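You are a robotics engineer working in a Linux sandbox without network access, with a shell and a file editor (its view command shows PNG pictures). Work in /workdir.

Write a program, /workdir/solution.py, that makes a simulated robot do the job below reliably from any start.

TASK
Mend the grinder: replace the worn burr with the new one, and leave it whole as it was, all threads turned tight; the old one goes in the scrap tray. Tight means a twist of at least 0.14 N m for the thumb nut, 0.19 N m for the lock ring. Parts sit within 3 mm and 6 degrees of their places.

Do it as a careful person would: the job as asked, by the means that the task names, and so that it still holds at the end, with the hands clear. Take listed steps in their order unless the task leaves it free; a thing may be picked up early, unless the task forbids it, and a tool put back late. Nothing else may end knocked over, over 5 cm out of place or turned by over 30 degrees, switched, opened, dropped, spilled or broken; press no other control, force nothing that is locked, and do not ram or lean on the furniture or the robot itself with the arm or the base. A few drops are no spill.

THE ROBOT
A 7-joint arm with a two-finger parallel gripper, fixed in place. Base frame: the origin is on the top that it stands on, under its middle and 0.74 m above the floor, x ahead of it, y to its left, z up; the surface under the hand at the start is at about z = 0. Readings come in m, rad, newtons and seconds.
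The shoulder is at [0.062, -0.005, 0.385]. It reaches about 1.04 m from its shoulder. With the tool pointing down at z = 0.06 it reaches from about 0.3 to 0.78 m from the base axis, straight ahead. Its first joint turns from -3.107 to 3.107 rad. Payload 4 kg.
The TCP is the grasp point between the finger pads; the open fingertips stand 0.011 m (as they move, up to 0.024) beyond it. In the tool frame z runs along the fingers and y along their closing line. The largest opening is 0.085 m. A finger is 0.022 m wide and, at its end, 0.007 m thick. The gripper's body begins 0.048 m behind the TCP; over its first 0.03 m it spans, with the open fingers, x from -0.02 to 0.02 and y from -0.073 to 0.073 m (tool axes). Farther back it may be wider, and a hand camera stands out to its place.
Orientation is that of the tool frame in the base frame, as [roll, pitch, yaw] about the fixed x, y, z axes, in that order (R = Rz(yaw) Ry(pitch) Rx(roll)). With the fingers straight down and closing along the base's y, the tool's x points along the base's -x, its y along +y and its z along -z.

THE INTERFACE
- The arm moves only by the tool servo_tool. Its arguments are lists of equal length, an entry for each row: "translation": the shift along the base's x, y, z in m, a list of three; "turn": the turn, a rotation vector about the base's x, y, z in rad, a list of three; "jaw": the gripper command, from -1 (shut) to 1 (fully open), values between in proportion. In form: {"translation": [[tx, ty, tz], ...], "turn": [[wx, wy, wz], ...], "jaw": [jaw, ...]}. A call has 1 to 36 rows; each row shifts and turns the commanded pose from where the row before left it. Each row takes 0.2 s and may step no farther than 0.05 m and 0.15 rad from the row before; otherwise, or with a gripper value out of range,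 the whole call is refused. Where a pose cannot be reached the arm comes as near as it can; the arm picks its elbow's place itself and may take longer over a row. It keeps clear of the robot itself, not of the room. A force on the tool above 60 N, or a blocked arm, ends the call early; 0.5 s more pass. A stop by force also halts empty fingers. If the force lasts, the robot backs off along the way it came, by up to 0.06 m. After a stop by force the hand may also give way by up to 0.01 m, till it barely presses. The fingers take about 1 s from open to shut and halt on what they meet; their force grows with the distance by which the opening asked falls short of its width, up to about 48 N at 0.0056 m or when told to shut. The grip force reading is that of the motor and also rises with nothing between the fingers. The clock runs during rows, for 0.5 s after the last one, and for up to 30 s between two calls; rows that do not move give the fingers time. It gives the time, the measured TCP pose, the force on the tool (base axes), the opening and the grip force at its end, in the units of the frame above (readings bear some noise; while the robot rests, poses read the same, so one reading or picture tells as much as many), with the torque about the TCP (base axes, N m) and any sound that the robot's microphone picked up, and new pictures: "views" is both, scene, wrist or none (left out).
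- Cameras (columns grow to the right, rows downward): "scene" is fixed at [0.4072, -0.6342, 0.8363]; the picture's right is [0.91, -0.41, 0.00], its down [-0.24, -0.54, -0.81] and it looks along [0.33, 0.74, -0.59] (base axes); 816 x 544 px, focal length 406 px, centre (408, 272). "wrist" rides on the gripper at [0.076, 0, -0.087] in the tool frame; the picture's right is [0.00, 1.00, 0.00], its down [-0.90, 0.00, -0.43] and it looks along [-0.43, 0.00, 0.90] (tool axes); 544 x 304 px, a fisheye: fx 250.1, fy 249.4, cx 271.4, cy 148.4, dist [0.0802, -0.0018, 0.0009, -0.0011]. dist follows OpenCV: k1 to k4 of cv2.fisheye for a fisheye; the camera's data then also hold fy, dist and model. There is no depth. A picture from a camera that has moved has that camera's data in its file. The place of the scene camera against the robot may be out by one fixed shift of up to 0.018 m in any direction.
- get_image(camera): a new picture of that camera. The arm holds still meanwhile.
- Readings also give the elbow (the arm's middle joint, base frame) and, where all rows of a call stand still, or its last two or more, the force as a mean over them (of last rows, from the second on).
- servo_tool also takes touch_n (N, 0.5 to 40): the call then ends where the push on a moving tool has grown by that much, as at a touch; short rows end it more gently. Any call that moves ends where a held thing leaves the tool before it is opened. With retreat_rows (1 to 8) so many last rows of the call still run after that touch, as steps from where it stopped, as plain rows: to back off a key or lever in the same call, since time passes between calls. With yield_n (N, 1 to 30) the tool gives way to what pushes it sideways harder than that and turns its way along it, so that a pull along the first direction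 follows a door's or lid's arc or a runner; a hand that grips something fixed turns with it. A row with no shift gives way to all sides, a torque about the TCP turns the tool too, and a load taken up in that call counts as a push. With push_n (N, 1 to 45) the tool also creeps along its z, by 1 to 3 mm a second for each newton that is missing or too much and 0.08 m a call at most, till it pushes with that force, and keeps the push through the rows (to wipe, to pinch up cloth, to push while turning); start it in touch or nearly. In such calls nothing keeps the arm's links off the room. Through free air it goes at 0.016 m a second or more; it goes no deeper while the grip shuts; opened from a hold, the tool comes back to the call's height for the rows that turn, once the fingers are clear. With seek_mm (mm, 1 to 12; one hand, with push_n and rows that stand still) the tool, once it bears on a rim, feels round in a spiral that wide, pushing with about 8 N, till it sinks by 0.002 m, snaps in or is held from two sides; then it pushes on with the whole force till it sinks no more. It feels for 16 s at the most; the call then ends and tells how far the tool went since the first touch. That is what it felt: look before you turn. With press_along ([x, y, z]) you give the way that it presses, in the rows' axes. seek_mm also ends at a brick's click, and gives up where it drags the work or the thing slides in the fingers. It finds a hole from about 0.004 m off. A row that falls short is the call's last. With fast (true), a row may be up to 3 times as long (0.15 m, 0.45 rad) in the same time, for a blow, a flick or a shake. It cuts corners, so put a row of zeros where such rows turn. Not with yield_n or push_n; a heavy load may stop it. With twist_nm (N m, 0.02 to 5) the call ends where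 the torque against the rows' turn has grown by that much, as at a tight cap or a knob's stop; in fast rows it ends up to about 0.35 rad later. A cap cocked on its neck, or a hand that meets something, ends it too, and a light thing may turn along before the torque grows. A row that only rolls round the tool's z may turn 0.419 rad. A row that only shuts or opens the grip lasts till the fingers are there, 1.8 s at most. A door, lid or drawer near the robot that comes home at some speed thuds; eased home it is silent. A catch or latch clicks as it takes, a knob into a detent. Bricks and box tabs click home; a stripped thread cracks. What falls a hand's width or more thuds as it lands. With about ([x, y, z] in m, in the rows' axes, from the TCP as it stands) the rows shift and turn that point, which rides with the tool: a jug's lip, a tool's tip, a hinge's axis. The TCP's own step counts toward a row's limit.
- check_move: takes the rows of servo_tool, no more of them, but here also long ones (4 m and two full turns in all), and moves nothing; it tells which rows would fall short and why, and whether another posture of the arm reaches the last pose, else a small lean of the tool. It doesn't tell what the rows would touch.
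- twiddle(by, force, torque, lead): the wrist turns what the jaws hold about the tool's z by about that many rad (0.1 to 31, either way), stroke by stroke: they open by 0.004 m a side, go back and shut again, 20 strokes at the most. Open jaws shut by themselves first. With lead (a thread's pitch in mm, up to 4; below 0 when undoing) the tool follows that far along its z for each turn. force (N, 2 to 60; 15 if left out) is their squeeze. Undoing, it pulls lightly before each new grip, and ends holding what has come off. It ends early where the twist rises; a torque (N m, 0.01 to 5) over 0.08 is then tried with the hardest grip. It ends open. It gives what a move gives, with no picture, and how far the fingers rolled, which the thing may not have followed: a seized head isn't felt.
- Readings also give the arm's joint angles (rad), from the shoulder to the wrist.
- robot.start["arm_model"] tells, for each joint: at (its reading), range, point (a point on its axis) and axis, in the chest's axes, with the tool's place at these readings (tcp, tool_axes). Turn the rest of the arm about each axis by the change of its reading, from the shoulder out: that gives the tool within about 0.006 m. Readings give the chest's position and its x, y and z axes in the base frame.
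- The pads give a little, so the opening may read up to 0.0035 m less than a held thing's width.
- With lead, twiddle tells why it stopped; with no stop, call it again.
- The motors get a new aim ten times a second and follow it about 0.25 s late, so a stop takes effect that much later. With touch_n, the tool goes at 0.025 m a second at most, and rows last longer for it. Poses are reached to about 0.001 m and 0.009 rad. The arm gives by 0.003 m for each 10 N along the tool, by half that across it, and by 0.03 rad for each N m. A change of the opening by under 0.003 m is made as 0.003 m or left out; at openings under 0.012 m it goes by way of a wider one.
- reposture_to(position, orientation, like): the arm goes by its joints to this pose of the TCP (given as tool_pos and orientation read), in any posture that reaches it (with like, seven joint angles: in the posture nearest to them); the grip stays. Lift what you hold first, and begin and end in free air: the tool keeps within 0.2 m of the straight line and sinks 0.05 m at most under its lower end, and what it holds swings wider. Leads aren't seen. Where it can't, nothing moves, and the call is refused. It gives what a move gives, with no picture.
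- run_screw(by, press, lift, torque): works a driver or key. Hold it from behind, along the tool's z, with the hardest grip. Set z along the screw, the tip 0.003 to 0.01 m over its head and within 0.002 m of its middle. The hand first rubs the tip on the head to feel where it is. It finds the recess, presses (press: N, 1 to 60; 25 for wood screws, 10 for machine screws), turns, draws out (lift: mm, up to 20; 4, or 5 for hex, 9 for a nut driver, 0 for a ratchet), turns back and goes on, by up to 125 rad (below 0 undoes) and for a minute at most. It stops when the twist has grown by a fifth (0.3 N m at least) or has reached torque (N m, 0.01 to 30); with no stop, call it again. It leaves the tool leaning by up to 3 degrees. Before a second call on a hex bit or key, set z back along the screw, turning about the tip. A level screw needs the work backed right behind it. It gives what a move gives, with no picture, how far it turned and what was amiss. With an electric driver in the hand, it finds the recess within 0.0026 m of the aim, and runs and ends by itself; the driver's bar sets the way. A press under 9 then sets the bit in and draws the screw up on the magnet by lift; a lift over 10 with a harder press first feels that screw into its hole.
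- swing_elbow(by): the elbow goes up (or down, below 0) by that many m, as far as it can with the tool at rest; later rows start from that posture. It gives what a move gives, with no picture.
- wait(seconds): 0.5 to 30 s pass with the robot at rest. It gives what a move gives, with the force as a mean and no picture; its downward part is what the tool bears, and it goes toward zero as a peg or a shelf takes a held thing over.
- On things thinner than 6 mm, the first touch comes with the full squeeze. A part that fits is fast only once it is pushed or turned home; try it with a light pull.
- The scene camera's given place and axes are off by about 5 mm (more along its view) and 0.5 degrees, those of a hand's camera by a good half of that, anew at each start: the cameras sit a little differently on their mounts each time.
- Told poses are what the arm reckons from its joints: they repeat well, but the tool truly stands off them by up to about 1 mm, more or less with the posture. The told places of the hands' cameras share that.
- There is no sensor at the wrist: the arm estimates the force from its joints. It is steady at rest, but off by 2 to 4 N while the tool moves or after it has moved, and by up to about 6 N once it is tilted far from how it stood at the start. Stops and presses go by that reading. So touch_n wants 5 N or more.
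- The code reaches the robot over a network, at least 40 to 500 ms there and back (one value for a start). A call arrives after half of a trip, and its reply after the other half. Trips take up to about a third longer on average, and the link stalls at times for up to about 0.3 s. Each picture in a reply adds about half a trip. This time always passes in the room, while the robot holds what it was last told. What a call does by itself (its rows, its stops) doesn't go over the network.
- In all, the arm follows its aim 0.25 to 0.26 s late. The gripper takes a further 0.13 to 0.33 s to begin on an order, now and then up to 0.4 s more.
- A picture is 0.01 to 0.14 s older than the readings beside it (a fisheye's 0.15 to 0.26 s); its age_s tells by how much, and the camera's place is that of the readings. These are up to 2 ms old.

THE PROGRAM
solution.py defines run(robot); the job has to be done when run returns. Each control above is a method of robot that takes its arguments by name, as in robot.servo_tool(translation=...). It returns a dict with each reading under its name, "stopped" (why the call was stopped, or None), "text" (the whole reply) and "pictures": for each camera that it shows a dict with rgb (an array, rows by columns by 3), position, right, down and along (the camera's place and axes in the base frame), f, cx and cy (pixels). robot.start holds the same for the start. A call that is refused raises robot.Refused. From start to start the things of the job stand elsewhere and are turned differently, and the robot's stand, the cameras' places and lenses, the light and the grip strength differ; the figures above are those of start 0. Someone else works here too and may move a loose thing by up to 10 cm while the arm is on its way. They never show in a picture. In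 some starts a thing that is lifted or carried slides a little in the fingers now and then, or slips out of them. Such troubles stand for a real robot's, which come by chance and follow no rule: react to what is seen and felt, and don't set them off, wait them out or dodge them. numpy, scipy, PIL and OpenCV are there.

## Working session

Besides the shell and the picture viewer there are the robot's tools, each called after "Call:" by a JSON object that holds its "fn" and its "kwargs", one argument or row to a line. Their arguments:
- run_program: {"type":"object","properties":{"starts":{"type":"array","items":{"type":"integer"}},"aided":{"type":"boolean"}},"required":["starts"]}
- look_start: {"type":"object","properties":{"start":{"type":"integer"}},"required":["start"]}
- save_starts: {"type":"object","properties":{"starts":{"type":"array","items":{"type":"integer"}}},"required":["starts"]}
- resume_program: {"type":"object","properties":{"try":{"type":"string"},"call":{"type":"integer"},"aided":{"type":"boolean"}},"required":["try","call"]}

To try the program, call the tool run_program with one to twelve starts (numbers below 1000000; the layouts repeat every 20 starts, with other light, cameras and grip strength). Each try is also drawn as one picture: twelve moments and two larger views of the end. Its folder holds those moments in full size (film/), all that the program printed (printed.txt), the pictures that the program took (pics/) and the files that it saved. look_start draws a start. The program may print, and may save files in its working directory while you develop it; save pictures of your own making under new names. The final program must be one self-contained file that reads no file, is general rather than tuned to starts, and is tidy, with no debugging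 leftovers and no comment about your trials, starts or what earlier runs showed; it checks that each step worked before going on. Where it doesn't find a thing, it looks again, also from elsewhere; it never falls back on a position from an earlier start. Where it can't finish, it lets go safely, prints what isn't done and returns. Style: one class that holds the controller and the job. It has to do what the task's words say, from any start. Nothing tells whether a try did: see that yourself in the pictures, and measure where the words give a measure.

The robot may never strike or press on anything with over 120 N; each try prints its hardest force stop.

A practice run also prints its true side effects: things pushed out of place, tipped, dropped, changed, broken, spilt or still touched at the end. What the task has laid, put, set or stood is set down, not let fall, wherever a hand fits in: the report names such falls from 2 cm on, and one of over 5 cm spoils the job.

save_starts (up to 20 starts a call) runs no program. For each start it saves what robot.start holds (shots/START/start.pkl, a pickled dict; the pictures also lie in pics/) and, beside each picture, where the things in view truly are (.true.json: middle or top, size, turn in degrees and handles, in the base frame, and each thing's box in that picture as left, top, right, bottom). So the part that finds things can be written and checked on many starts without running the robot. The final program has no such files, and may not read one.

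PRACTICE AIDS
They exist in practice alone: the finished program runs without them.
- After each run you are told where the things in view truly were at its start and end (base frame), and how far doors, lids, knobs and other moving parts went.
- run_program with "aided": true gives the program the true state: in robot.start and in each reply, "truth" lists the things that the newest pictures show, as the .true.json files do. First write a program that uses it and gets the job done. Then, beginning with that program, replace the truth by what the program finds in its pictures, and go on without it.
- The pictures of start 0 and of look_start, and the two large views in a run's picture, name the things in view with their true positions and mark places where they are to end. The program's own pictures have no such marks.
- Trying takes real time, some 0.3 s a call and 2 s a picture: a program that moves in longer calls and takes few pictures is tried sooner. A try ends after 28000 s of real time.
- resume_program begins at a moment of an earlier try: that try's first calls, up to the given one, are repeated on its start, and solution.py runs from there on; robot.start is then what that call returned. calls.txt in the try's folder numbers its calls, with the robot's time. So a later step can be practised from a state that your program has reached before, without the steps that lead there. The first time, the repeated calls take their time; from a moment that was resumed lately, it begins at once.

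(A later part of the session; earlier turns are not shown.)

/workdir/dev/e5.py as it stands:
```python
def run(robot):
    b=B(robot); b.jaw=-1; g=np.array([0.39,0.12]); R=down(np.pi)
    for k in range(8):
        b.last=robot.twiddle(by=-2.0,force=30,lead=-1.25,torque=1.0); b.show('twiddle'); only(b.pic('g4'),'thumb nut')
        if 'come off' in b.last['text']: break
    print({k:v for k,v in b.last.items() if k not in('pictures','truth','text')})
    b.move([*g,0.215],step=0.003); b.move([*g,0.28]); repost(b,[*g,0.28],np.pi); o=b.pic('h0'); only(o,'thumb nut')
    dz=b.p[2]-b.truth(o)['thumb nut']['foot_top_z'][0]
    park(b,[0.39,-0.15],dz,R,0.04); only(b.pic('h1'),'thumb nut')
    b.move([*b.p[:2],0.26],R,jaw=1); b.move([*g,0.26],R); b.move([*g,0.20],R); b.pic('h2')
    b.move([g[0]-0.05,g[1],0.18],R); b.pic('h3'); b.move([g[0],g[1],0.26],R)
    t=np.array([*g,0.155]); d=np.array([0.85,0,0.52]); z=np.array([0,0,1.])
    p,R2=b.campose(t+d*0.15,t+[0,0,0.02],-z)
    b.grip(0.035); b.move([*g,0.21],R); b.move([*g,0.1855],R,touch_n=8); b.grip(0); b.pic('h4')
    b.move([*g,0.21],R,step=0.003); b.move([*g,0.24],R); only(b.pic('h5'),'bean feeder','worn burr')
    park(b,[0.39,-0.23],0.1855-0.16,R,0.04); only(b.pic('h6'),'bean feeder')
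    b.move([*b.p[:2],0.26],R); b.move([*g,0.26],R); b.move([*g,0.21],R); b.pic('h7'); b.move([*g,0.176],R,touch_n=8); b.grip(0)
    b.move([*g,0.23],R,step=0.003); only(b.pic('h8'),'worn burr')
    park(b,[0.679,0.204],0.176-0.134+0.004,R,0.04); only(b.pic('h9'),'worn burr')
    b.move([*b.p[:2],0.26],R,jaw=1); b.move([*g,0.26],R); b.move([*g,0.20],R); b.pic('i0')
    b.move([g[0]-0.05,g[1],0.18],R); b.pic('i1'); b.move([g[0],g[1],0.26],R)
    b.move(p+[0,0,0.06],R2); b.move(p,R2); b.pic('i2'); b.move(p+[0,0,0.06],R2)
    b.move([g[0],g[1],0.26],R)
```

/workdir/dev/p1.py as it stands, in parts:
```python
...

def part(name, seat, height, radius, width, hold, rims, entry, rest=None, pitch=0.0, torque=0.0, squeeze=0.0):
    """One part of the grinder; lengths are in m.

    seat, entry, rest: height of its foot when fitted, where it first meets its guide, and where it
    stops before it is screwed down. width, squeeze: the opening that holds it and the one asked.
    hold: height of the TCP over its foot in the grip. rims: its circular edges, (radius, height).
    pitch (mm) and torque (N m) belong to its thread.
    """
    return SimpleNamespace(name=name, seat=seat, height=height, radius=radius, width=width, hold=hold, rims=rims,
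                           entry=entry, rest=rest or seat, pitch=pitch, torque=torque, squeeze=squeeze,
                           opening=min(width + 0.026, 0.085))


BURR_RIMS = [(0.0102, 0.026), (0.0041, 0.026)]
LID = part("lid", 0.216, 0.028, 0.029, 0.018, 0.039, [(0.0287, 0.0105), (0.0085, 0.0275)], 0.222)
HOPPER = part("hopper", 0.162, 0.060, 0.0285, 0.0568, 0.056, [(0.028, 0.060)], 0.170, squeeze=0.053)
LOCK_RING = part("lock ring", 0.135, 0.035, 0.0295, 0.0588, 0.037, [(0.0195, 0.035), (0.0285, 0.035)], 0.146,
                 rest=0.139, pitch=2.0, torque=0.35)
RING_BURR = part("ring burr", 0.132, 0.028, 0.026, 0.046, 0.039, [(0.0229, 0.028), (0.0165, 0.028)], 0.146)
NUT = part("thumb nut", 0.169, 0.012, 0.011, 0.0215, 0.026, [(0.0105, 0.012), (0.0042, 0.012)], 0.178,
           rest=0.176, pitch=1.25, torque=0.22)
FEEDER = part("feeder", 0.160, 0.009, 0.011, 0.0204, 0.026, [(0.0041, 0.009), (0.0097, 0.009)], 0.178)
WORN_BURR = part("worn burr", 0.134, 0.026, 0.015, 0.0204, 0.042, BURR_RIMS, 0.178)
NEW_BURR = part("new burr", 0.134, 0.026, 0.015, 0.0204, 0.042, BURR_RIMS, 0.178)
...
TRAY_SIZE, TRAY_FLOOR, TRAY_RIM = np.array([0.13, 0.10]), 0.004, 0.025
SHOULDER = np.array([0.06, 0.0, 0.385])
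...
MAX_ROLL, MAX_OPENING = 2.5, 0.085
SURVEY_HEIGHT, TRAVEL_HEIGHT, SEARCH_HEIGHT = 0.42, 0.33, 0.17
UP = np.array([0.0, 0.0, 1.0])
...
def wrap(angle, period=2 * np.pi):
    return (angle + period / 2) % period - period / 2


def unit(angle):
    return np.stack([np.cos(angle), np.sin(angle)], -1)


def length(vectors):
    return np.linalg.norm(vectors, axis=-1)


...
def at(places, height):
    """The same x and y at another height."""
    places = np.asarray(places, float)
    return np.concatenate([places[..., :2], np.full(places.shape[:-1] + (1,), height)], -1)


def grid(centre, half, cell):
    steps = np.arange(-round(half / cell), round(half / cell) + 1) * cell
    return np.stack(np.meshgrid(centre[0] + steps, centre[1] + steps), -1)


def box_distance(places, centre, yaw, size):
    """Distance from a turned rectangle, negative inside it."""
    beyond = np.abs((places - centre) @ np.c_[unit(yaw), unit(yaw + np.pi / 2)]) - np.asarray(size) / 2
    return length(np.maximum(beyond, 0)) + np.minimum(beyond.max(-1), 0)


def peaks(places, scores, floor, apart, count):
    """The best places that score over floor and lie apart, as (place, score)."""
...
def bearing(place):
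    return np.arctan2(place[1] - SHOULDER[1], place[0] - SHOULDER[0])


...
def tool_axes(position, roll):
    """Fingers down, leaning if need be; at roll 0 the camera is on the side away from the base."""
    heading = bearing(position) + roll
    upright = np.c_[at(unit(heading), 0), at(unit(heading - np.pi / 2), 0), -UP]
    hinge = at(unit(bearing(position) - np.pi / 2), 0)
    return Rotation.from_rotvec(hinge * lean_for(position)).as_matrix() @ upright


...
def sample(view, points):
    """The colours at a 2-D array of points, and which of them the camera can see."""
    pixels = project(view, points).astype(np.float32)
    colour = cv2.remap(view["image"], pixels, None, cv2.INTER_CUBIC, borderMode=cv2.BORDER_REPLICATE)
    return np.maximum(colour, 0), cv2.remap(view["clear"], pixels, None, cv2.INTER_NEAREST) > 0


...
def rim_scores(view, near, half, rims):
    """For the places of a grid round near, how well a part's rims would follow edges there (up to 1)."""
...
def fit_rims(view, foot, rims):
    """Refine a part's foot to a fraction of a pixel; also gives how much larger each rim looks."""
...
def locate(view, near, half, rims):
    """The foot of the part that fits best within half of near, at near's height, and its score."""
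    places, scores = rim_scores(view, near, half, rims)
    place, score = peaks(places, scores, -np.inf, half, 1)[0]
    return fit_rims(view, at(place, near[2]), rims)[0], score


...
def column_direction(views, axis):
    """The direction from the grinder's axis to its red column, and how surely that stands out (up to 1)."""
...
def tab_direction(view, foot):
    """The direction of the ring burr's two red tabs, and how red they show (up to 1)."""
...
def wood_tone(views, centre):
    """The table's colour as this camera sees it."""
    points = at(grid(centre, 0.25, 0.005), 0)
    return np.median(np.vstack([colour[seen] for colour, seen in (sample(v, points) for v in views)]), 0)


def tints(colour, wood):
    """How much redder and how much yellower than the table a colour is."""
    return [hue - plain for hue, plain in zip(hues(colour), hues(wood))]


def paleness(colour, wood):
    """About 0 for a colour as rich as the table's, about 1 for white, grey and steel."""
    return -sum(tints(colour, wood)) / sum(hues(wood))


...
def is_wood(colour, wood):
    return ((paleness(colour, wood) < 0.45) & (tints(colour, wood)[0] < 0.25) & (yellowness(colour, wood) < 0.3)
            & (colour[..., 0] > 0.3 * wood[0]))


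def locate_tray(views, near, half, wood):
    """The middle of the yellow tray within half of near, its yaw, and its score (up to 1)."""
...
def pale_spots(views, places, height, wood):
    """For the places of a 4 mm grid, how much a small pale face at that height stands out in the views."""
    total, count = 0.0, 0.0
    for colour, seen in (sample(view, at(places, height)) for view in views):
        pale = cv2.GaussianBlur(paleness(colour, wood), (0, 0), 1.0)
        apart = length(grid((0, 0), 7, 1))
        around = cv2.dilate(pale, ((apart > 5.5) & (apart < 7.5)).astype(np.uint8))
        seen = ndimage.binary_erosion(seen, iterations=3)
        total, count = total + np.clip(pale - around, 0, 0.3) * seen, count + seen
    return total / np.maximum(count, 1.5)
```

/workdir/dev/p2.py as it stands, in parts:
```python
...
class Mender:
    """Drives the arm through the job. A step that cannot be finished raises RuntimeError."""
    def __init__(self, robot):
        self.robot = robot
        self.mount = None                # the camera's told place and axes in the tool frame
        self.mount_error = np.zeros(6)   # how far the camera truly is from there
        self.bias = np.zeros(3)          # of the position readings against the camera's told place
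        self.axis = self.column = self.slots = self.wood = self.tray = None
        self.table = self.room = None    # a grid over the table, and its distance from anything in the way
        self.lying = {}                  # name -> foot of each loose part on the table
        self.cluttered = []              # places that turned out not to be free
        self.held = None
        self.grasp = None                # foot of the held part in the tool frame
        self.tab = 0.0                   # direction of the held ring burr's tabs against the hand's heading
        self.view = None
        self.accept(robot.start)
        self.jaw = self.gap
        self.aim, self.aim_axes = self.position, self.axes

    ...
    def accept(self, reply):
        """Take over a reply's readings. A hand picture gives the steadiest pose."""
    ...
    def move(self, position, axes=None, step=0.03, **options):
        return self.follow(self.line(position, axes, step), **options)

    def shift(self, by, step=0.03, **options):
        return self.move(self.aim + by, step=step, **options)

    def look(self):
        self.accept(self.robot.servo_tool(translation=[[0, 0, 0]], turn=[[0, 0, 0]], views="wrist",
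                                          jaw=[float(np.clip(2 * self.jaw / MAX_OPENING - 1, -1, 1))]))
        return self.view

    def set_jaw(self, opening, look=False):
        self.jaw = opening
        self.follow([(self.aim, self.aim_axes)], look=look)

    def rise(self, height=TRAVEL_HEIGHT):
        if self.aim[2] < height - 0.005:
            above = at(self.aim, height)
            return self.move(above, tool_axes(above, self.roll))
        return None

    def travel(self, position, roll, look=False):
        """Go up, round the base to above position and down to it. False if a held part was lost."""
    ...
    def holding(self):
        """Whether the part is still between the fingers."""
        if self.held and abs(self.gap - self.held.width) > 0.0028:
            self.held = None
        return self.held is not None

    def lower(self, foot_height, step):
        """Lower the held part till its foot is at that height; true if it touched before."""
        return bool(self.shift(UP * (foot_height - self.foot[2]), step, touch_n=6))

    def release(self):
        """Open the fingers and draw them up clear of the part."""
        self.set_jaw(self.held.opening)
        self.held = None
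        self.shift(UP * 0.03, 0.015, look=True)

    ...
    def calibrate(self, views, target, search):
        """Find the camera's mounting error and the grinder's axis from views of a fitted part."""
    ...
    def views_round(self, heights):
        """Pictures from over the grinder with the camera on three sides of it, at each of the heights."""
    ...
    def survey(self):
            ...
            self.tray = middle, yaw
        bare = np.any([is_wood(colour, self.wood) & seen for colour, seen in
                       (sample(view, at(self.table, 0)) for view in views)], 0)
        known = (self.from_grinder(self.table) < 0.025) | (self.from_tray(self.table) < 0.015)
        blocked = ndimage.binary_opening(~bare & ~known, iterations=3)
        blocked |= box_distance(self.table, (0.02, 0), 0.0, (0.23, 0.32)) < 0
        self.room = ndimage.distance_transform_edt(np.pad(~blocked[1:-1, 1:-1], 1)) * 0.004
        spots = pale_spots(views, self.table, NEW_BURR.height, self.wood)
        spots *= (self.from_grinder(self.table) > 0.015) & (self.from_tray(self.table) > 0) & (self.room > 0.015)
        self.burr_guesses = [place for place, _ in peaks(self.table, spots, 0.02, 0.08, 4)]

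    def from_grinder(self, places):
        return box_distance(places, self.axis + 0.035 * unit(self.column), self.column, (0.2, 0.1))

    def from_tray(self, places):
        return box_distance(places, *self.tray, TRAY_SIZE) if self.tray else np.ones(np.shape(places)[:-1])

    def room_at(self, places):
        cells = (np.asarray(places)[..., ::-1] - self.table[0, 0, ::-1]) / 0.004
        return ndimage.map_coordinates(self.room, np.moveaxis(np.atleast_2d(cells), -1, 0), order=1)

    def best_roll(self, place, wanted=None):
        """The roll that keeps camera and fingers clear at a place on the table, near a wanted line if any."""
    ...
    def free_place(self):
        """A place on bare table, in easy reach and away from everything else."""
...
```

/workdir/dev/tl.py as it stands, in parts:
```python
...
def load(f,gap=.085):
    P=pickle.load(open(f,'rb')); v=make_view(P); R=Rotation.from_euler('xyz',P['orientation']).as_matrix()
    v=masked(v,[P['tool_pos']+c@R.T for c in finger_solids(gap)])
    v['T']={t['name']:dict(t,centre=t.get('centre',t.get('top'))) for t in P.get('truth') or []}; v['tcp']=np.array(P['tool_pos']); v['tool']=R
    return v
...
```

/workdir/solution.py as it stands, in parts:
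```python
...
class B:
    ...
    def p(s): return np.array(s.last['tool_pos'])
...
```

View /workdir/v/a.png

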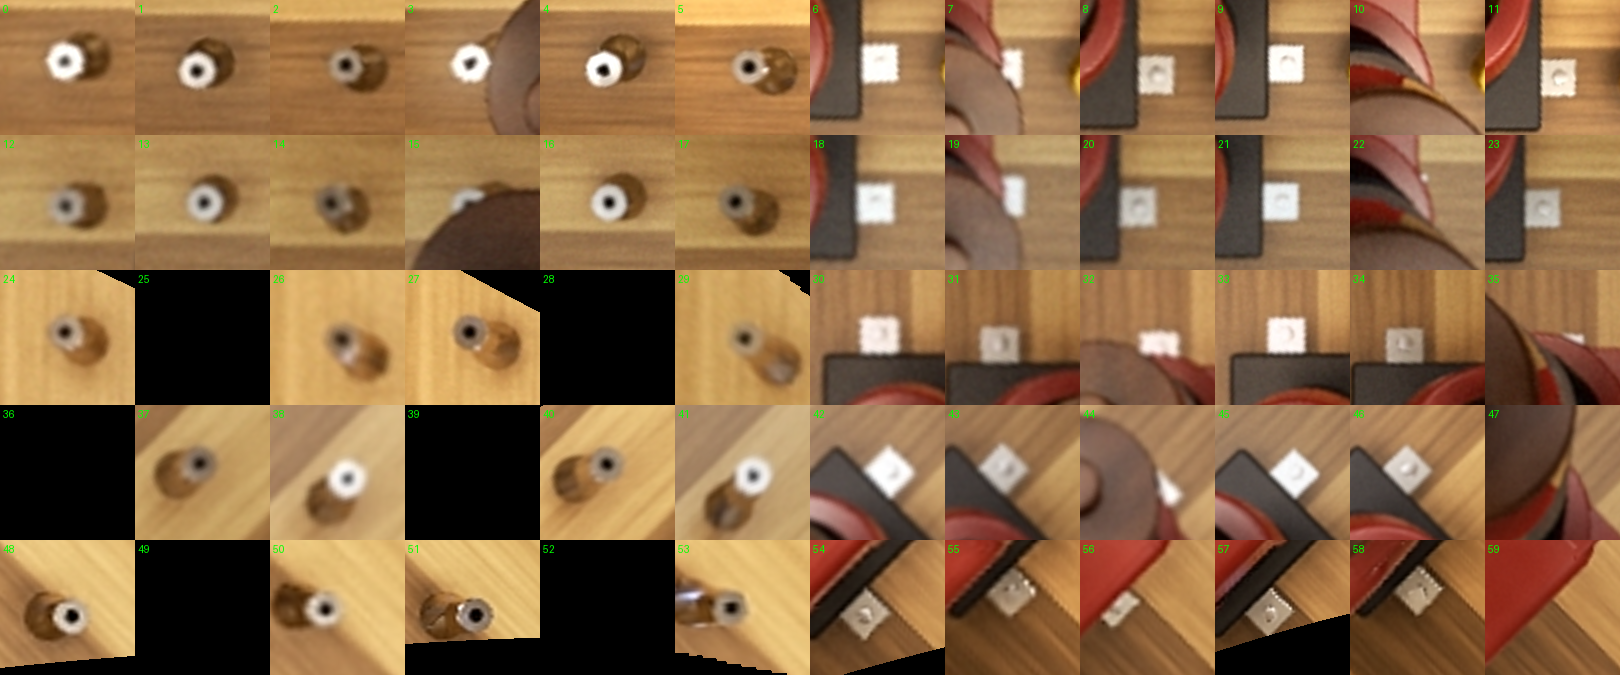

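```bash
cd /workdir && python3 - <<'E'
s=open('dev/p1.py').read()
s=s.replace('''        lighter = np.log((colour[..., 2] + 12) / (ndimage.median_filter(colour[..., 2], 11) + 12))
        pale = cv2.GaussianBlur(paleness(colour, wood) + 2 * np.minimum(lighter, 0.1), (0, 0), 1.0)
''','''        pale = cv2.GaussianBlur(paleness(colour, wood), (0, 0), 1.0)
''').replace("np.clip(pale - around, 0, 0.5)","np.clip(pale - around, 0, 0.3)")
open('dev/p1.py','w').write(s)
E
cat > t4.py <<'E'
from dev.tl import *
for s in (1,2,3,5,7,8,10,12,13,14,17,19):
    V=[load(f'runs/010_start{s}/{n}.pkl') for n in ('s0','s1','s2','c0','c1','c2')]
    T={}; [T.update(P['T']) for P in V]
    g=np.array(T['lock ring']['centre'][:2]); nb=np.array(T['new burr']['centre'][:2])
    wood=wood_tone(V,g); d,c=column_direction(V,g)
    pl=grid(g,.5,.004)
    ps=pale_spots(V,pl,.026,wood)*(box_distance(pl,g+unit(d)*.04,d,(.19,.10))>0.01)*(box_distance(pl,g+unit(d)*.04,d,(.15,.15))>0.01)
    print(s,[(round(float(b),2),round(length(a-nb)*1000),round(float(max(rim_scores(v,at(a,0),.01,BURR_RIMS)[1].max() for v in V)),2)) for a,b in peaks(pl,ps,0,.03,4)])
E
python3 t4.py
```

```text
1 [(0.3, 4, 0.96), (0.1, 796, 0.25), (0.09, 347, 0.37), (0.04, 348, 0.43)]
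2 [(0.25, 4, 0.96), (0.06, 683, 0.3), (0.04, 313, 0.39), (0.04, 222, 0.48)]
3 [(0.23, 7, 0.96), (0.11, 202, 0.47), (0.1, 692, 0.25), (0.08, 259, 0.37)]
5 [(0.25, 2, 0.94), (0.13, 782, 0.25), (0.07, 330, 0.29), (0.07, 216, 0.66)]
7 [(0.3, 5, 0.97), (0.12, 353, 0.29), (0.12, 284, 0.38), (0.09, 731, 0.32)]
8 [(0.3, 9, 0.97), (0.11, 259, 0.29), (0.07, 265, 0.41), (0.04, 670, 0.33)]
10 [(0.18, 6, 0.85), (0.07, 901, 0.2), (0.07, 359, 0.59), (0.04, 629, 0.37)]
12 [(0.25, 0, 0.96), (0.08, 281, 0.3), (0.05, 351, 0.45), (0.04, 346, 0.41)]
13 [(0.25, 8, 0.98), (0.12, 494, 0.48), (0.08, 295, 0.27), (0.08, 188, 0.67)]
14 [(0.29, 1, 0.94), (0.1, 430, 0.38), (0.1, 211, 0.65), (0.1, 278, 0.42)]
17 [(0.3, 7, 0.97), (0.08, 337, 0.39), (0.06, 196, 0.6), (0.05, 791, 0.27)]
19 [(0.23, 4, 0.86), (0.12, 414, 0.36), (0.11, 360, 0.48), (0.09, 875, 0.34)]
```

```bash
cd /workdir && df -h . | tail -1 && python3 - <<'E'
s=open('dev/p2.py').read()
s=s.replace('''        spots *= (self.from_grinder(self.table) > 0.015) & (self.from_tray(self.table) > 0) & (self.room > 0.015)
        self.burr_guesses = [place for place, _ in peaks(self.table, spots, 0.02, 0.08, 4)]
''','''        spots *= (self.from_grinder(self.table) > 0.01) & (self.from_tray(self.table) > 0) & (self.room > 0.015)
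        guesses = [(pale + max(rim_scores(view, at(place, 0), 0.008, BURR_RIMS)[1].max() for view in views), *place)
                   for place, pale in peaks(self.table, spots, -1.0, 0.03, 8)]
        self.lying[NEW_BURR.name] = at(max(guesses)[1:], 0)
''')
s=s.replace('''        return box_distance(places, self.axis + 0.035 * unit(self.column), self.column, (0.2, 0.1))
''','''        """Distance from the grinder's base plate and the tabs that it is screwed down by."""
        middle = self.axis + 0.04 * unit(self.column)
        return np.minimum(*(box_distance(places, middle, self.column, size) for size in ((0.19, 0.1), (0.15, 0.15))))
''')
open('dev/p2.py','w').write(s)
E
cat > dev/p3.py <<'E'

    # Parts on the table

    def lookouts(self, near):
        """Poses to look from: over near first, then in widening rings round it."""
        rings = [near[:2] + radius * unit(angle) for radius, count in ((0.1, 5), (0.24, 8), (0.38, 10))
                 for angle in np.linspace(0, 2 * np.pi, count, endpoint=False)]
        for place in [near[:2]] + [p for p in rings if self.room_at(p)[0] > 0.02]:
            if 0.2 < length(place - SHOULDER[:2]) < 0.92:
                cramped = self.from_grinder(place) < 0.03 or self.room_at(place)[0] < 0.05
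                yield at(place, TRAVEL_HEIGHT if cramped else SEARCH_HEIGHT), self.best_roll(place)

    def spot(self, part, near, half):
        """The foot of the part if the newest picture shows it standing within half of near."""
        places, scores = rim_scores(self.view, near, half, part.rims)
        others = [foot for name, foot in self.lying.items() if name != part.name]
        for place, _ in peaks(places, scores, part.least, 0.01, 6):
            if self.from_grinder(place) > 0 and all(length(place - other[:2]) > 0.025 for other in others):
                return fit_rims(self.view, at(place, near[2]), part.rims)[0]
        return None

    def search(self, part, near):
        """Look for a loose part round near, and note where it stands."""
        for position, roll in self.lookouts(near):
            self.travel(position, roll, look=True)
            for half in (0.015, 0.13):
                foot = self.spot(part, at(position, near[2]), half)
                if foot is not None:
                    self.lying[part.name] = foot
                    return foot
        raise RuntimeError(f"the {part.name} was not found standing on the table")

    def close_on(self, part, foot):
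        """Shut the fingers on a part and measure where it sits in them. False if it is not held."""
        self.set_jaw(part.squeeze, look=True)
        self.held = part
        if not self.holding():
            self.set_jaw(part.opening)
            return False
        seen, score = locate(self.view, foot, 0.003, part.rims)
        self.grasp = ((seen if score > part.least else foot) - self.position) @ self.axes * [1, 0, 1]
        self.lying.pop(part.name, None)
        return True

    def pick(self, part, near):
        """Find a part on the table and lift it. False if it got away."""
        self.jaw = MAX_OPENING
        foot = self.search(part, near)
        roll = self.best_roll(foot, tab_direction(self.view, foot)[0] if part is RING_BURR else None)
        self.jaw = part.opening
        if length(foot[:2] - self.position[:2]) > 0.015 or abs(roll - self.roll) > 0.2:
            self.travel(at(foot, SEARCH_HEIGHT), roll)
        axes = tool_axes(foot + UP * (part.hold + 0.04), roll)
        reach = UP * (part.hold - 0.02 + 0.011 * length(axes[:2, 2])) - 0.02 * axes[:, 2]
        for above, options in ((0.03, {}), (0.0, {"step": 0.005, "touch_n": 8})):
            stop = self.move(foot + reach + UP * above, axes, look=True, **options)
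            foot = None if stop else self.spot(part, foot, 0.008)
            if foot is None:
                return False
        if not self.close_on(part, foot):
            return False
        self.shift(UP * 0.03, 0.008)
        return self.holding()

    def set_down(self, foot):
        """Lower the held part to a place, let go once it bears on it. False if it was lost before."""
        part = self.held
        if self.shift(foot + UP * 0.02 - self.foot) and not self.holding():
            return False
        touched = any(self.lower(foot[2] - 0.012, 0.002) and self.foot[2] < foot[2] + 0.012 for _ in range(3))
        if not self.holding():
            return False
        if not touched:
            raise RuntimeError(f"the {part.name} could not be set down")
        self.lying[part.name] = at(self.foot, foot[2])
        self.release()
        return True

    def park(self, part):
        """Stand the held part on a free place of the table. False if it was lost on the way."""
        upright = self.axes.T @ UP if self.upright is None else self.upright
        for _ in range(5):
            place = self.free_place()
            if not self.travel(at(place, TRAVEL_HEIGHT), self.best_roll(place), look=True):
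                return False
            colour, seen = sample(self.view, at(grid(place, 0.04, 0.002), 0))
            if ndimage.binary_opening(~is_wood(colour, self.wood) & seen, iterations=3).sum() < 40:
                self.move(self.aim, self.levelled(upright))
                return self.set_down(at(place, 0))
            self.cluttered.append(place)
        raise RuntimeError(f"no free place was found for the {part.name}")

    def levelled(self, upright):
        """The commanded axes, tipped so that a direction given in the tool frame points up."""
        return Rotation.align_vectors([UP], [self.aim_axes @ upright])[0].as_matrix() @ self.aim_axes

    def find_tray(self):
        """Go over the tray and measure its place anew. False if the held part was lost on the way."""
        for position, roll in self.lookouts(self.tray[0] if self.tray else self.axis):
            for _ in range(4):
                if not self.travel(at(position, TRAVEL_HEIGHT), roll, look=True):
                    return False
                middle, yaw, score = locate_tray([self.view], position, 0.15, self.wood)
                if score < 0.35:
                    break
                self.tray = middle, yaw
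                if length(middle - position[:2]) < 0.015:
                    return True
                position, roll = middle, self.best_roll(middle)
        raise RuntimeError("the scrap tray was not found")

    def scrap(self, part):
        """Stand the held part in the tray and see that it is there."""
        for _ in range(4):
            if not self.find_tray():
                return False
            above = at(self.tray[0], 0.12)
            self.move(above, tool_axes(above, self.roll), look=True)
            middle, _, score = locate_tray([self.view], above, 0.1, self.wood)
            if score > 0.25 and length(middle - above[:2]) < 0.02:
                break
        if not (self.holding() and self.set_down(at(self.tray[0], TRAY_FLOOR))):
            return False
        self.find_tray()
        if self.from_tray(self.lying[part.name][:2]) < -part.radius:
            return True
        colour, _ = sample(self.view, at(grid(self.tray[0], 0.035, 0.002), TRAY_RIM / 2))
        return (tints(colour, self.wood)[0] > 0.15).sum() > 80

    # Work on the grinder

    def work_roll(self, tab=0.0):
        """The roll over the grinder at which a direction tab off the hand's heading lies along the slots."""
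        return wrap(self.slots - tab - bearing(self.axis), np.pi)

    def over_grinder(self, roll, look=False):
        """Travel to over the axis. False if the held part was lost on the way."""
        above = at(self.axis, TRAVEL_HEIGHT)
        return self.travel(above, roll, look=look)

    def ease_down(self, offset, place, heights):
        """Bring the point at offset from the TCP down over place in steps that each correct its aim."""
        for height in heights:
            by = at(place, height) - self.position - self.axes @ offset
            options = {"step": 0.004, "touch_n": 8} if by[2] > -0.03 else {}
            if self.shift(by, look=True, **options):
                return False
        return True

    def surround(self, part, foot, roll):
        """Put the open fingers round a part on the grinder."""
        self.jaw = part.opening
        self.over_grinder(roll)
        return self.ease_down(np.zeros(3), foot, foot[2] + part.hold + np.array([0.025, 0.004, 0.0]))

    def twiddle(self, **options):
        self.accept(self.robot.twiddle(**options))
        self.aim, self.aim_axes, self.jaw = self.position, self.axes, self.gap
        return self.reply["stopped"] or ""

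    def foot_height(self, part, low, high):
        """The height of a part on the grinder's axis in the newest picture, or None if it is not there."""
        foot, score = locate(self.view, at(self.axis, (low + high) / 2), 0.5 * (high - low) + 0.002, part.rims)
        sight = at(foot, foot[2] + part.rims[0][1]) - self.view["position"]
        share = (self.axis - foot[:2]) @ sight[:2] / (sight[:2] @ sight[:2])
        foot = foot + share * sight
        return foot[2] if score > part.least and length(foot[:2] - self.axis) < 0.0025 else None

    def recentre(self, part, roll):
        """Between turns: level the open hand and set it on the part's present height, which is returned."""
        self.look()
        height = self.foot_height(part, part.seat, part.entry)
        if height is not None:
            grip = at(self.axis, height + part.hold)
            self.move(grip + UP * 0.002, tool_axes(grip, roll), look=True)
            self.ease_down(np.zeros(3), self.axis, [grip[2]])
        return height

    def unscrew(self, part, roll):
        for _ in range(5):
            if "come off" in self.twiddle(by=-22.0, force=30, lead=-part.pitch, torque=1.0):
                return
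            if self.recentre(part, roll) is None:
                break
        raise RuntimeError(f"the {part.name} did not come off its thread")

    def take_off(self, part, foot):
        """Grip a part on the grinder, undo it if it is on its thread and lift it. False if it got away."""
        threaded = part.pitch and foot[2] < part.rest + 0.002
        roll = -1.2 if threaded else self.work_roll()
        if not self.surround(part, foot, roll):
            return False
        if threaded:
            self.unscrew(part, roll)
            foot = self.position - UP * part.hold
        if not self.close_on(part, foot):
            return False
        self.upright = self.axes.T @ UP
        self.shift(UP * max(part.entry + 0.012 - foot[2], 0.012), 0.004)
        return self.holding()

    def on_grinder(self, part):
        """The foot of a part that rests anywhere on its guide, from two sides' pictures, or None."""
        self.jaw = MAX_OPENING
        self.over_grinder(self.roll)
        position, views = at(self.axis, part.entry + part.hold + 0.04), []
        for roll in (-0.8, 0.8):
            self.move(position, tool_axes(position, roll), look=True)
            views.append(self.view)
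        fits = []
        for height in np.arange(part.seat, part.entry + 0.004, 0.001):
            (one, first), (other, second) = (locate(v, at(self.axis, height), 0.008, part.rims) for v in views)
            fits.append((min(first, second) - 50 * length(one - other), *(one + other) / 2))
        return np.array(max(fits)[1:]) if max(fits)[0] > part.least else None

    def slide(self):
        """How far the held part shows off the place where it was gripped."""
        seen, score = locate(self.view, self.foot, 0.006, self.held.rims)
        return seen - self.foot if score > self.held.least else None

    def insert(self, part):
        """Feel the held part onto its guide and down to its stop. False if it will not go."""
        spiral = [np.zeros(2)] * 2 + [r * unit(a) for r, n in ((0.0007, 4), (0.0014, 6))
                                      for a in self.heading + np.linspace(0, 2 * np.pi, n, endpoint=False)]
        heights = [0.012, 0.005, 0.003, 0.0015]
        for aside in spiral:
            self.ease_down(self.grasp, self.axis + aside, part.entry + np.array(heights))
            touched = self.lower(part.entry - 0.004, 0.001)
            if not touched and part.rest + 0.004 < self.foot[2] - 0.002:
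                touched = self.lower(part.rest + 0.004, 0.002)
            if not touched:
                self.lower(part.rest - 0.006, 0.001)
            if not self.holding():
                return False
            self.look()
            if self.foot[2] < part.rest + 0.0012:
                return True
            if self.foot[2] < part.entry - 0.003:
                self.shift(UP * (part.rest - 0.004 - self.foot[2]), 0.0015, touch_n=10)
                if self.foot[2] < part.rest + 0.0012:
                    return True
            else:
                seen, score = locate(self.view, at(self.foot, part.entry), 0.004, part.rims)
                if score > part.least:
                    self.grasp = (seen - self.position) @ self.axes * [1, 0, 1]
            self.shift(UP * (part.entry + 0.005 - self.foot[2]), 0.003, look=True)
            heights = [0.003, 0.0015]
        return False

    def screw_down(self, part, roll):
        """Turn a part that rests on its thread till it is down on its seat and tight."""
        self.held = None
        for _ in range(8):
            stop = self.twiddle(by=14.0, force=20, lead=part.pitch, torque=part.torque)
            height = self.recentre(part, roll)
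            if height is None:
                return False
            if "torque asked" in stop and height < part.seat + 0.001:
                return True
        return False

    def fit(self, part):
        """Put the held part into its place and see that it sits there."""
        roll = 1.2 if part.pitch else self.work_roll()
        if length(self.upright[:2]) > 0.02:
            return False
        if part is RING_BURR:
            roll = self.work_roll(tab_direction(self.look(), self.foot)[0] - self.heading)
        if not self.over_grinder(roll, look=True):
            return False
        self.slide()
        if not self.insert(part):
            return False
        if part.pitch:
            if not self.screw_down(part, roll):
                return False
            self.held = part
        self.release()
        height = self.foot_height(part, part.seat, part.seat)
        return height is not None and abs(height - part.seat) < 0.0025

    # The job

    def retrieve(self, part):
        """Get a part into the hand from wherever it stands or has fallen."""
        if part.name not in self.lying:
            self.lying[part.name] = at(self.position, 0)
        near = self.lying[part.name]
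        foot = self.on_grinder(part) if length(near[:2] - self.axis) < 0.04 else None
        if foot is not None:
            return self.take_off(part, foot)
        picked = self.pick(part, near)
        self.upright = self.axes.T @ UP
        return picked

    def deliver(self, part, put):
        """Have put() place the part; after a miss, take a fresh grip on it and try again."""
        for _ in range(6):
            if not (self.holding() or self.retrieve(part)):
                continue
            if put(part):
                return
            if self.holding():
                self.park(part)
        raise RuntimeError(f"the {part.name} could not be put in its place")

    def remove(self, part):
        if part is NUT:
            self.jaw = MAX_OPENING
            self.over_grinder(0.0)
            self.calibrate(self.views_round([0.25, 0.205]), NUT, 0.004)
        if not self.take_off(part, at(self.axis, part.seat)):
            self.lying[part.name] = at(self.axis, 0)
        self.deliver(part, self.scrap if part is WORN_BURR else self.park)

    def withdraw(self):
        """Stand down whatever is still held, and take the hand up and clear."""
        try:
            if self.holding():
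                self.park(self.held)
        finally:
            self.rise()

    def mend(self):
        stack = [LID, HOPPER, LOCK_RING, RING_BURR, NUT, FEEDER]
        steps = [("survey the bench", self.survey),
                 ("find the new burr", lambda: self.search(NEW_BURR, self.lying[NEW_BURR.name]))]
        steps += [(f"take off the {p.name}", lambda p=p: self.remove(p)) for p in stack + [WORN_BURR]]
        steps += [(f"fit the {p.name}", lambda p=p: self.deliver(p, self.fit)) for p in [NEW_BURR] + stack[::-1]]
        try:
            while steps:
                steps[0][1]()
                steps.pop(0)
            print("The grinder is whole with its new burr, and the worn one is in the scrap tray.")
        except (RuntimeError, self.robot.Refused) as trouble:
            print(f"Stopped: {trouble}. Not done: {', '.join(name for name, _ in steps)}.")
        try:
            self.withdraw()
        except (RuntimeError, self.robot.Refused) as trouble:
            print(f"The hand could not be cleared: {trouble}.")


def run(robot):
    Mender(robot).mend()
E
python3 - <<'E'
s=open('/workdir/dev/p1.py').read()
s=s.replace("torque=0.0, squeeze=0.0):","torque=0.0, squeeze=0.0, least=0.5):").replace("opening=min(width + 0.026, 0.085))","least=least, opening=min(width + 0.026, 0.085))").replace("squeeze=0.053)","squeeze=0.053, least=0.2)").replace("0.0275)], 0.222)","0.0275)], 0.222, least=0.35)").replace("torque=0.35)","torque=0.35, least=0.35)")
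open('/workdir/dev/p1.py','w').write(s)
s=open('/workdir/dev/p2.py').read()
s=s.replace("        self.tab = 0.0                   # direction of the held ring burr's tabs against the hand's heading\n","        self.upright = None              # its own vertical in the tool frame\n")
open('/workdir/dev/p2.py','w').write(s)
E
cat > dev/spy.py <<'E'


# ---- development logging ----
import pickle, traceback, inspect, time
LOG = []
class Spy:
    def __init__(s, r):
        s.r = r; s.Refused = r.Refused; s.start = r.start; s.n = 0; s.rec('start', {}, r.start)
    def rec(s, name, k, o):
        e = {a: b for a, b in o.items() if a != 'pictures'}
        P = (o.get('pictures') or {}).get('wrist')
        if P is not None: e['pic'] = dict(P, rgb=cv2.imencode('.png', P['rgb'])[1].tobytes())
        st = [f.function for f in inspect.stack(0)[2:14] if f.function not in ('<lambda>', 'w', 'mend', 'run', '<module>', 'follow', 'move', '<genexpr>')]
        LOG.append(dict(e, kind='call', n=s.n, name=name, args=k, stack=st[::-1])); s.n += 1
    def __getattr__(s, name):
        def f(**k):
            o = getattr(s.r, name)(**k); s.rec(name, k, o); return o
        return f
def _wrap(name):
    f = getattr(Mender, name)
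    def w(self, *a, **k):
        r = f(self, *a, **k)
        LOG.append(dict(kind='ret', name=name, args=[getattr(x, 'name', x if isinstance(x, (float, np.ndarray)) else None) for x in a], ret=(r.x, r.fun) if hasattr(r, 'fun') else r,
                        state={q: getattr(self, q, None) for q in 'mount mount_error bias axis column slots wood tray grasp upright position axes aim'.split()}, lying=dict(self.lying), held=self.held and self.held.name))
        return r
    setattr(Mender, name, w)
for _n in 'follow look find_grinder calibrate survey spot search close_on pick set_down park find_tray scrap foot_height take_off on_grinder slide insert screw_down fit retrieve'.split():
    if hasattr(Mender, _n): _wrap(_n)
def run(robot):
    try: Mender(Spy(robot)).mend()
    except Exception: print(traceback.format_exc()[-900:])
    pickle.dump(LOG, open('log.pkl', 'wb'))
E
cat > build.sh <<'E'
#!/bin/bash
# build.sh [spy]
cd /workdir; cat dev/p1.py dev/p2.py dev/p3.py > solution.py; [ -n "$1" ] && cat dev/$1.py >> solution.py; python3 -c "import solution" && wc -l solution.py
E
chmod +x build.sh; ./build.sh spy
```

```text
/dev/vda        252G  1.9G   80G   3% /
983 solution.py
```

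Call:
{"fn": "run_program", "kwargs": {
  "starts": [0,2],
  "aided": true
}}

```text
start 0: the program ran to its end; ended at 236 s after 69 calls; force stops 0; side effects: burr lock is still touched; picture: runs/011_start0/film.png
truly, at the start (base frame, m): new burr middle [0.38, -0.059, 0.013], turned 11.0 degrees; lock ring middle [0.39, 0.12, 0.153], turned 0.0 degrees; bean hopper middle [0.39, 0.12, 0.192], turned 0.0 degrees; hopper lid middle [0.39, 0.12, 0.23], turned 0.0 degrees; scrap tray top [0.679, 0.204, 0.004], turned -6.0 degrees
truly, at the end (base frame, m): new burr middle [0.38, -0.059, 0.013], turned 11.0 degrees; thumb nut middle [0.39, 0.12, 0.175], turned 0.0 degrees; ring burr middle [0.39, 0.12, 0.146], turned 0.0 degrees; lock ring middle [0.427, 0.141, 0.31], turned 138.0 degrees; bean hopper middle [0.581, 0.1, 0.03], turned 7.0 degrees; hopper lid middle [0.491, -0.032, 0.014], turned -8.0 degrees; worn burr middle [0.39, 0.12, 0.147], turned 0.0 degrees; scrap tray top [0.679, 0.204, 0.004], turned -6.0 degrees; scrap tray middle [0.679, 0.204, 0.013], turned -6.0 degrees
Stopped: the lock ring could not be set down. Not done: take off the lock ring, take off the ring burr, take off the thumb nut, take off the feeder, take off the worn burr, fit the new burr, fit the feeder, fit the thumb nut, fit the ring burr, fit the lock ring, fit the hopper, fit the lid.
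The hand could not be cleared: the lock ring could not be set down.

start 2: the program ran to its end; ended at 204 s after 67 calls; force stops 0; side effects: burr lock is still touched; picture: runs/011_start2/film.png
truly, at the start (base frame, m): new burr middle [0.46, 0.164, 0.013], turned -57.0 degrees; lock ring middle [0.44, 0.27, 0.153], turned 0.0 degrees; bean hopper middle [0.44, 0.27, 0.192], turned 0.0 degrees; hopper lid middle [0.44, 0.27, 0.23], turned 0.0 degrees; scrap tray top [0.604, 0.43, 0.004], turned 28.0 degrees; leaflet middle [0.12, 0.496, 0.133], turned -9.0 degrees
truly, at the end (base frame, m): new burr middle [0.46, 0.164, 0.013], turned -57.0 degrees; thumb nut middle [0.44, 0.27, 0.175], turned 0.0 degrees; ring burr middle [0.44, 0.27, 0.146], turned 0.0 degrees; lock ring middle [0.468, 0.274, 0.31], turned 118.0 degrees; bean hopper middle [0.252, 0.271, 0.03], turned 55.0 degrees; hopper lid middle [0.571, 0.138, 0.014], turned 15.0 degrees; worn burr middle [0.44, 0.27, 0.147], turned 0.0 degrees; scrap tray top [0.604, 0.43, 0.004], turned 28.0 degrees; scrap tray middle [0.604, 0.43, 0.013], turned 28.0 degrees
Stopped: the lock ring could not be set down. Not done: take off the lock ring, take off the ring burr, take off the thumb nut, take off the feeder, take off the worn burr, fit the new burr, fit the feeder, fit the thumb nut, fit the ring burr, fit the lock ring, fit the hopper, fit the lid.
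The hand could not be cleared: the lock ring could not be set down.
```

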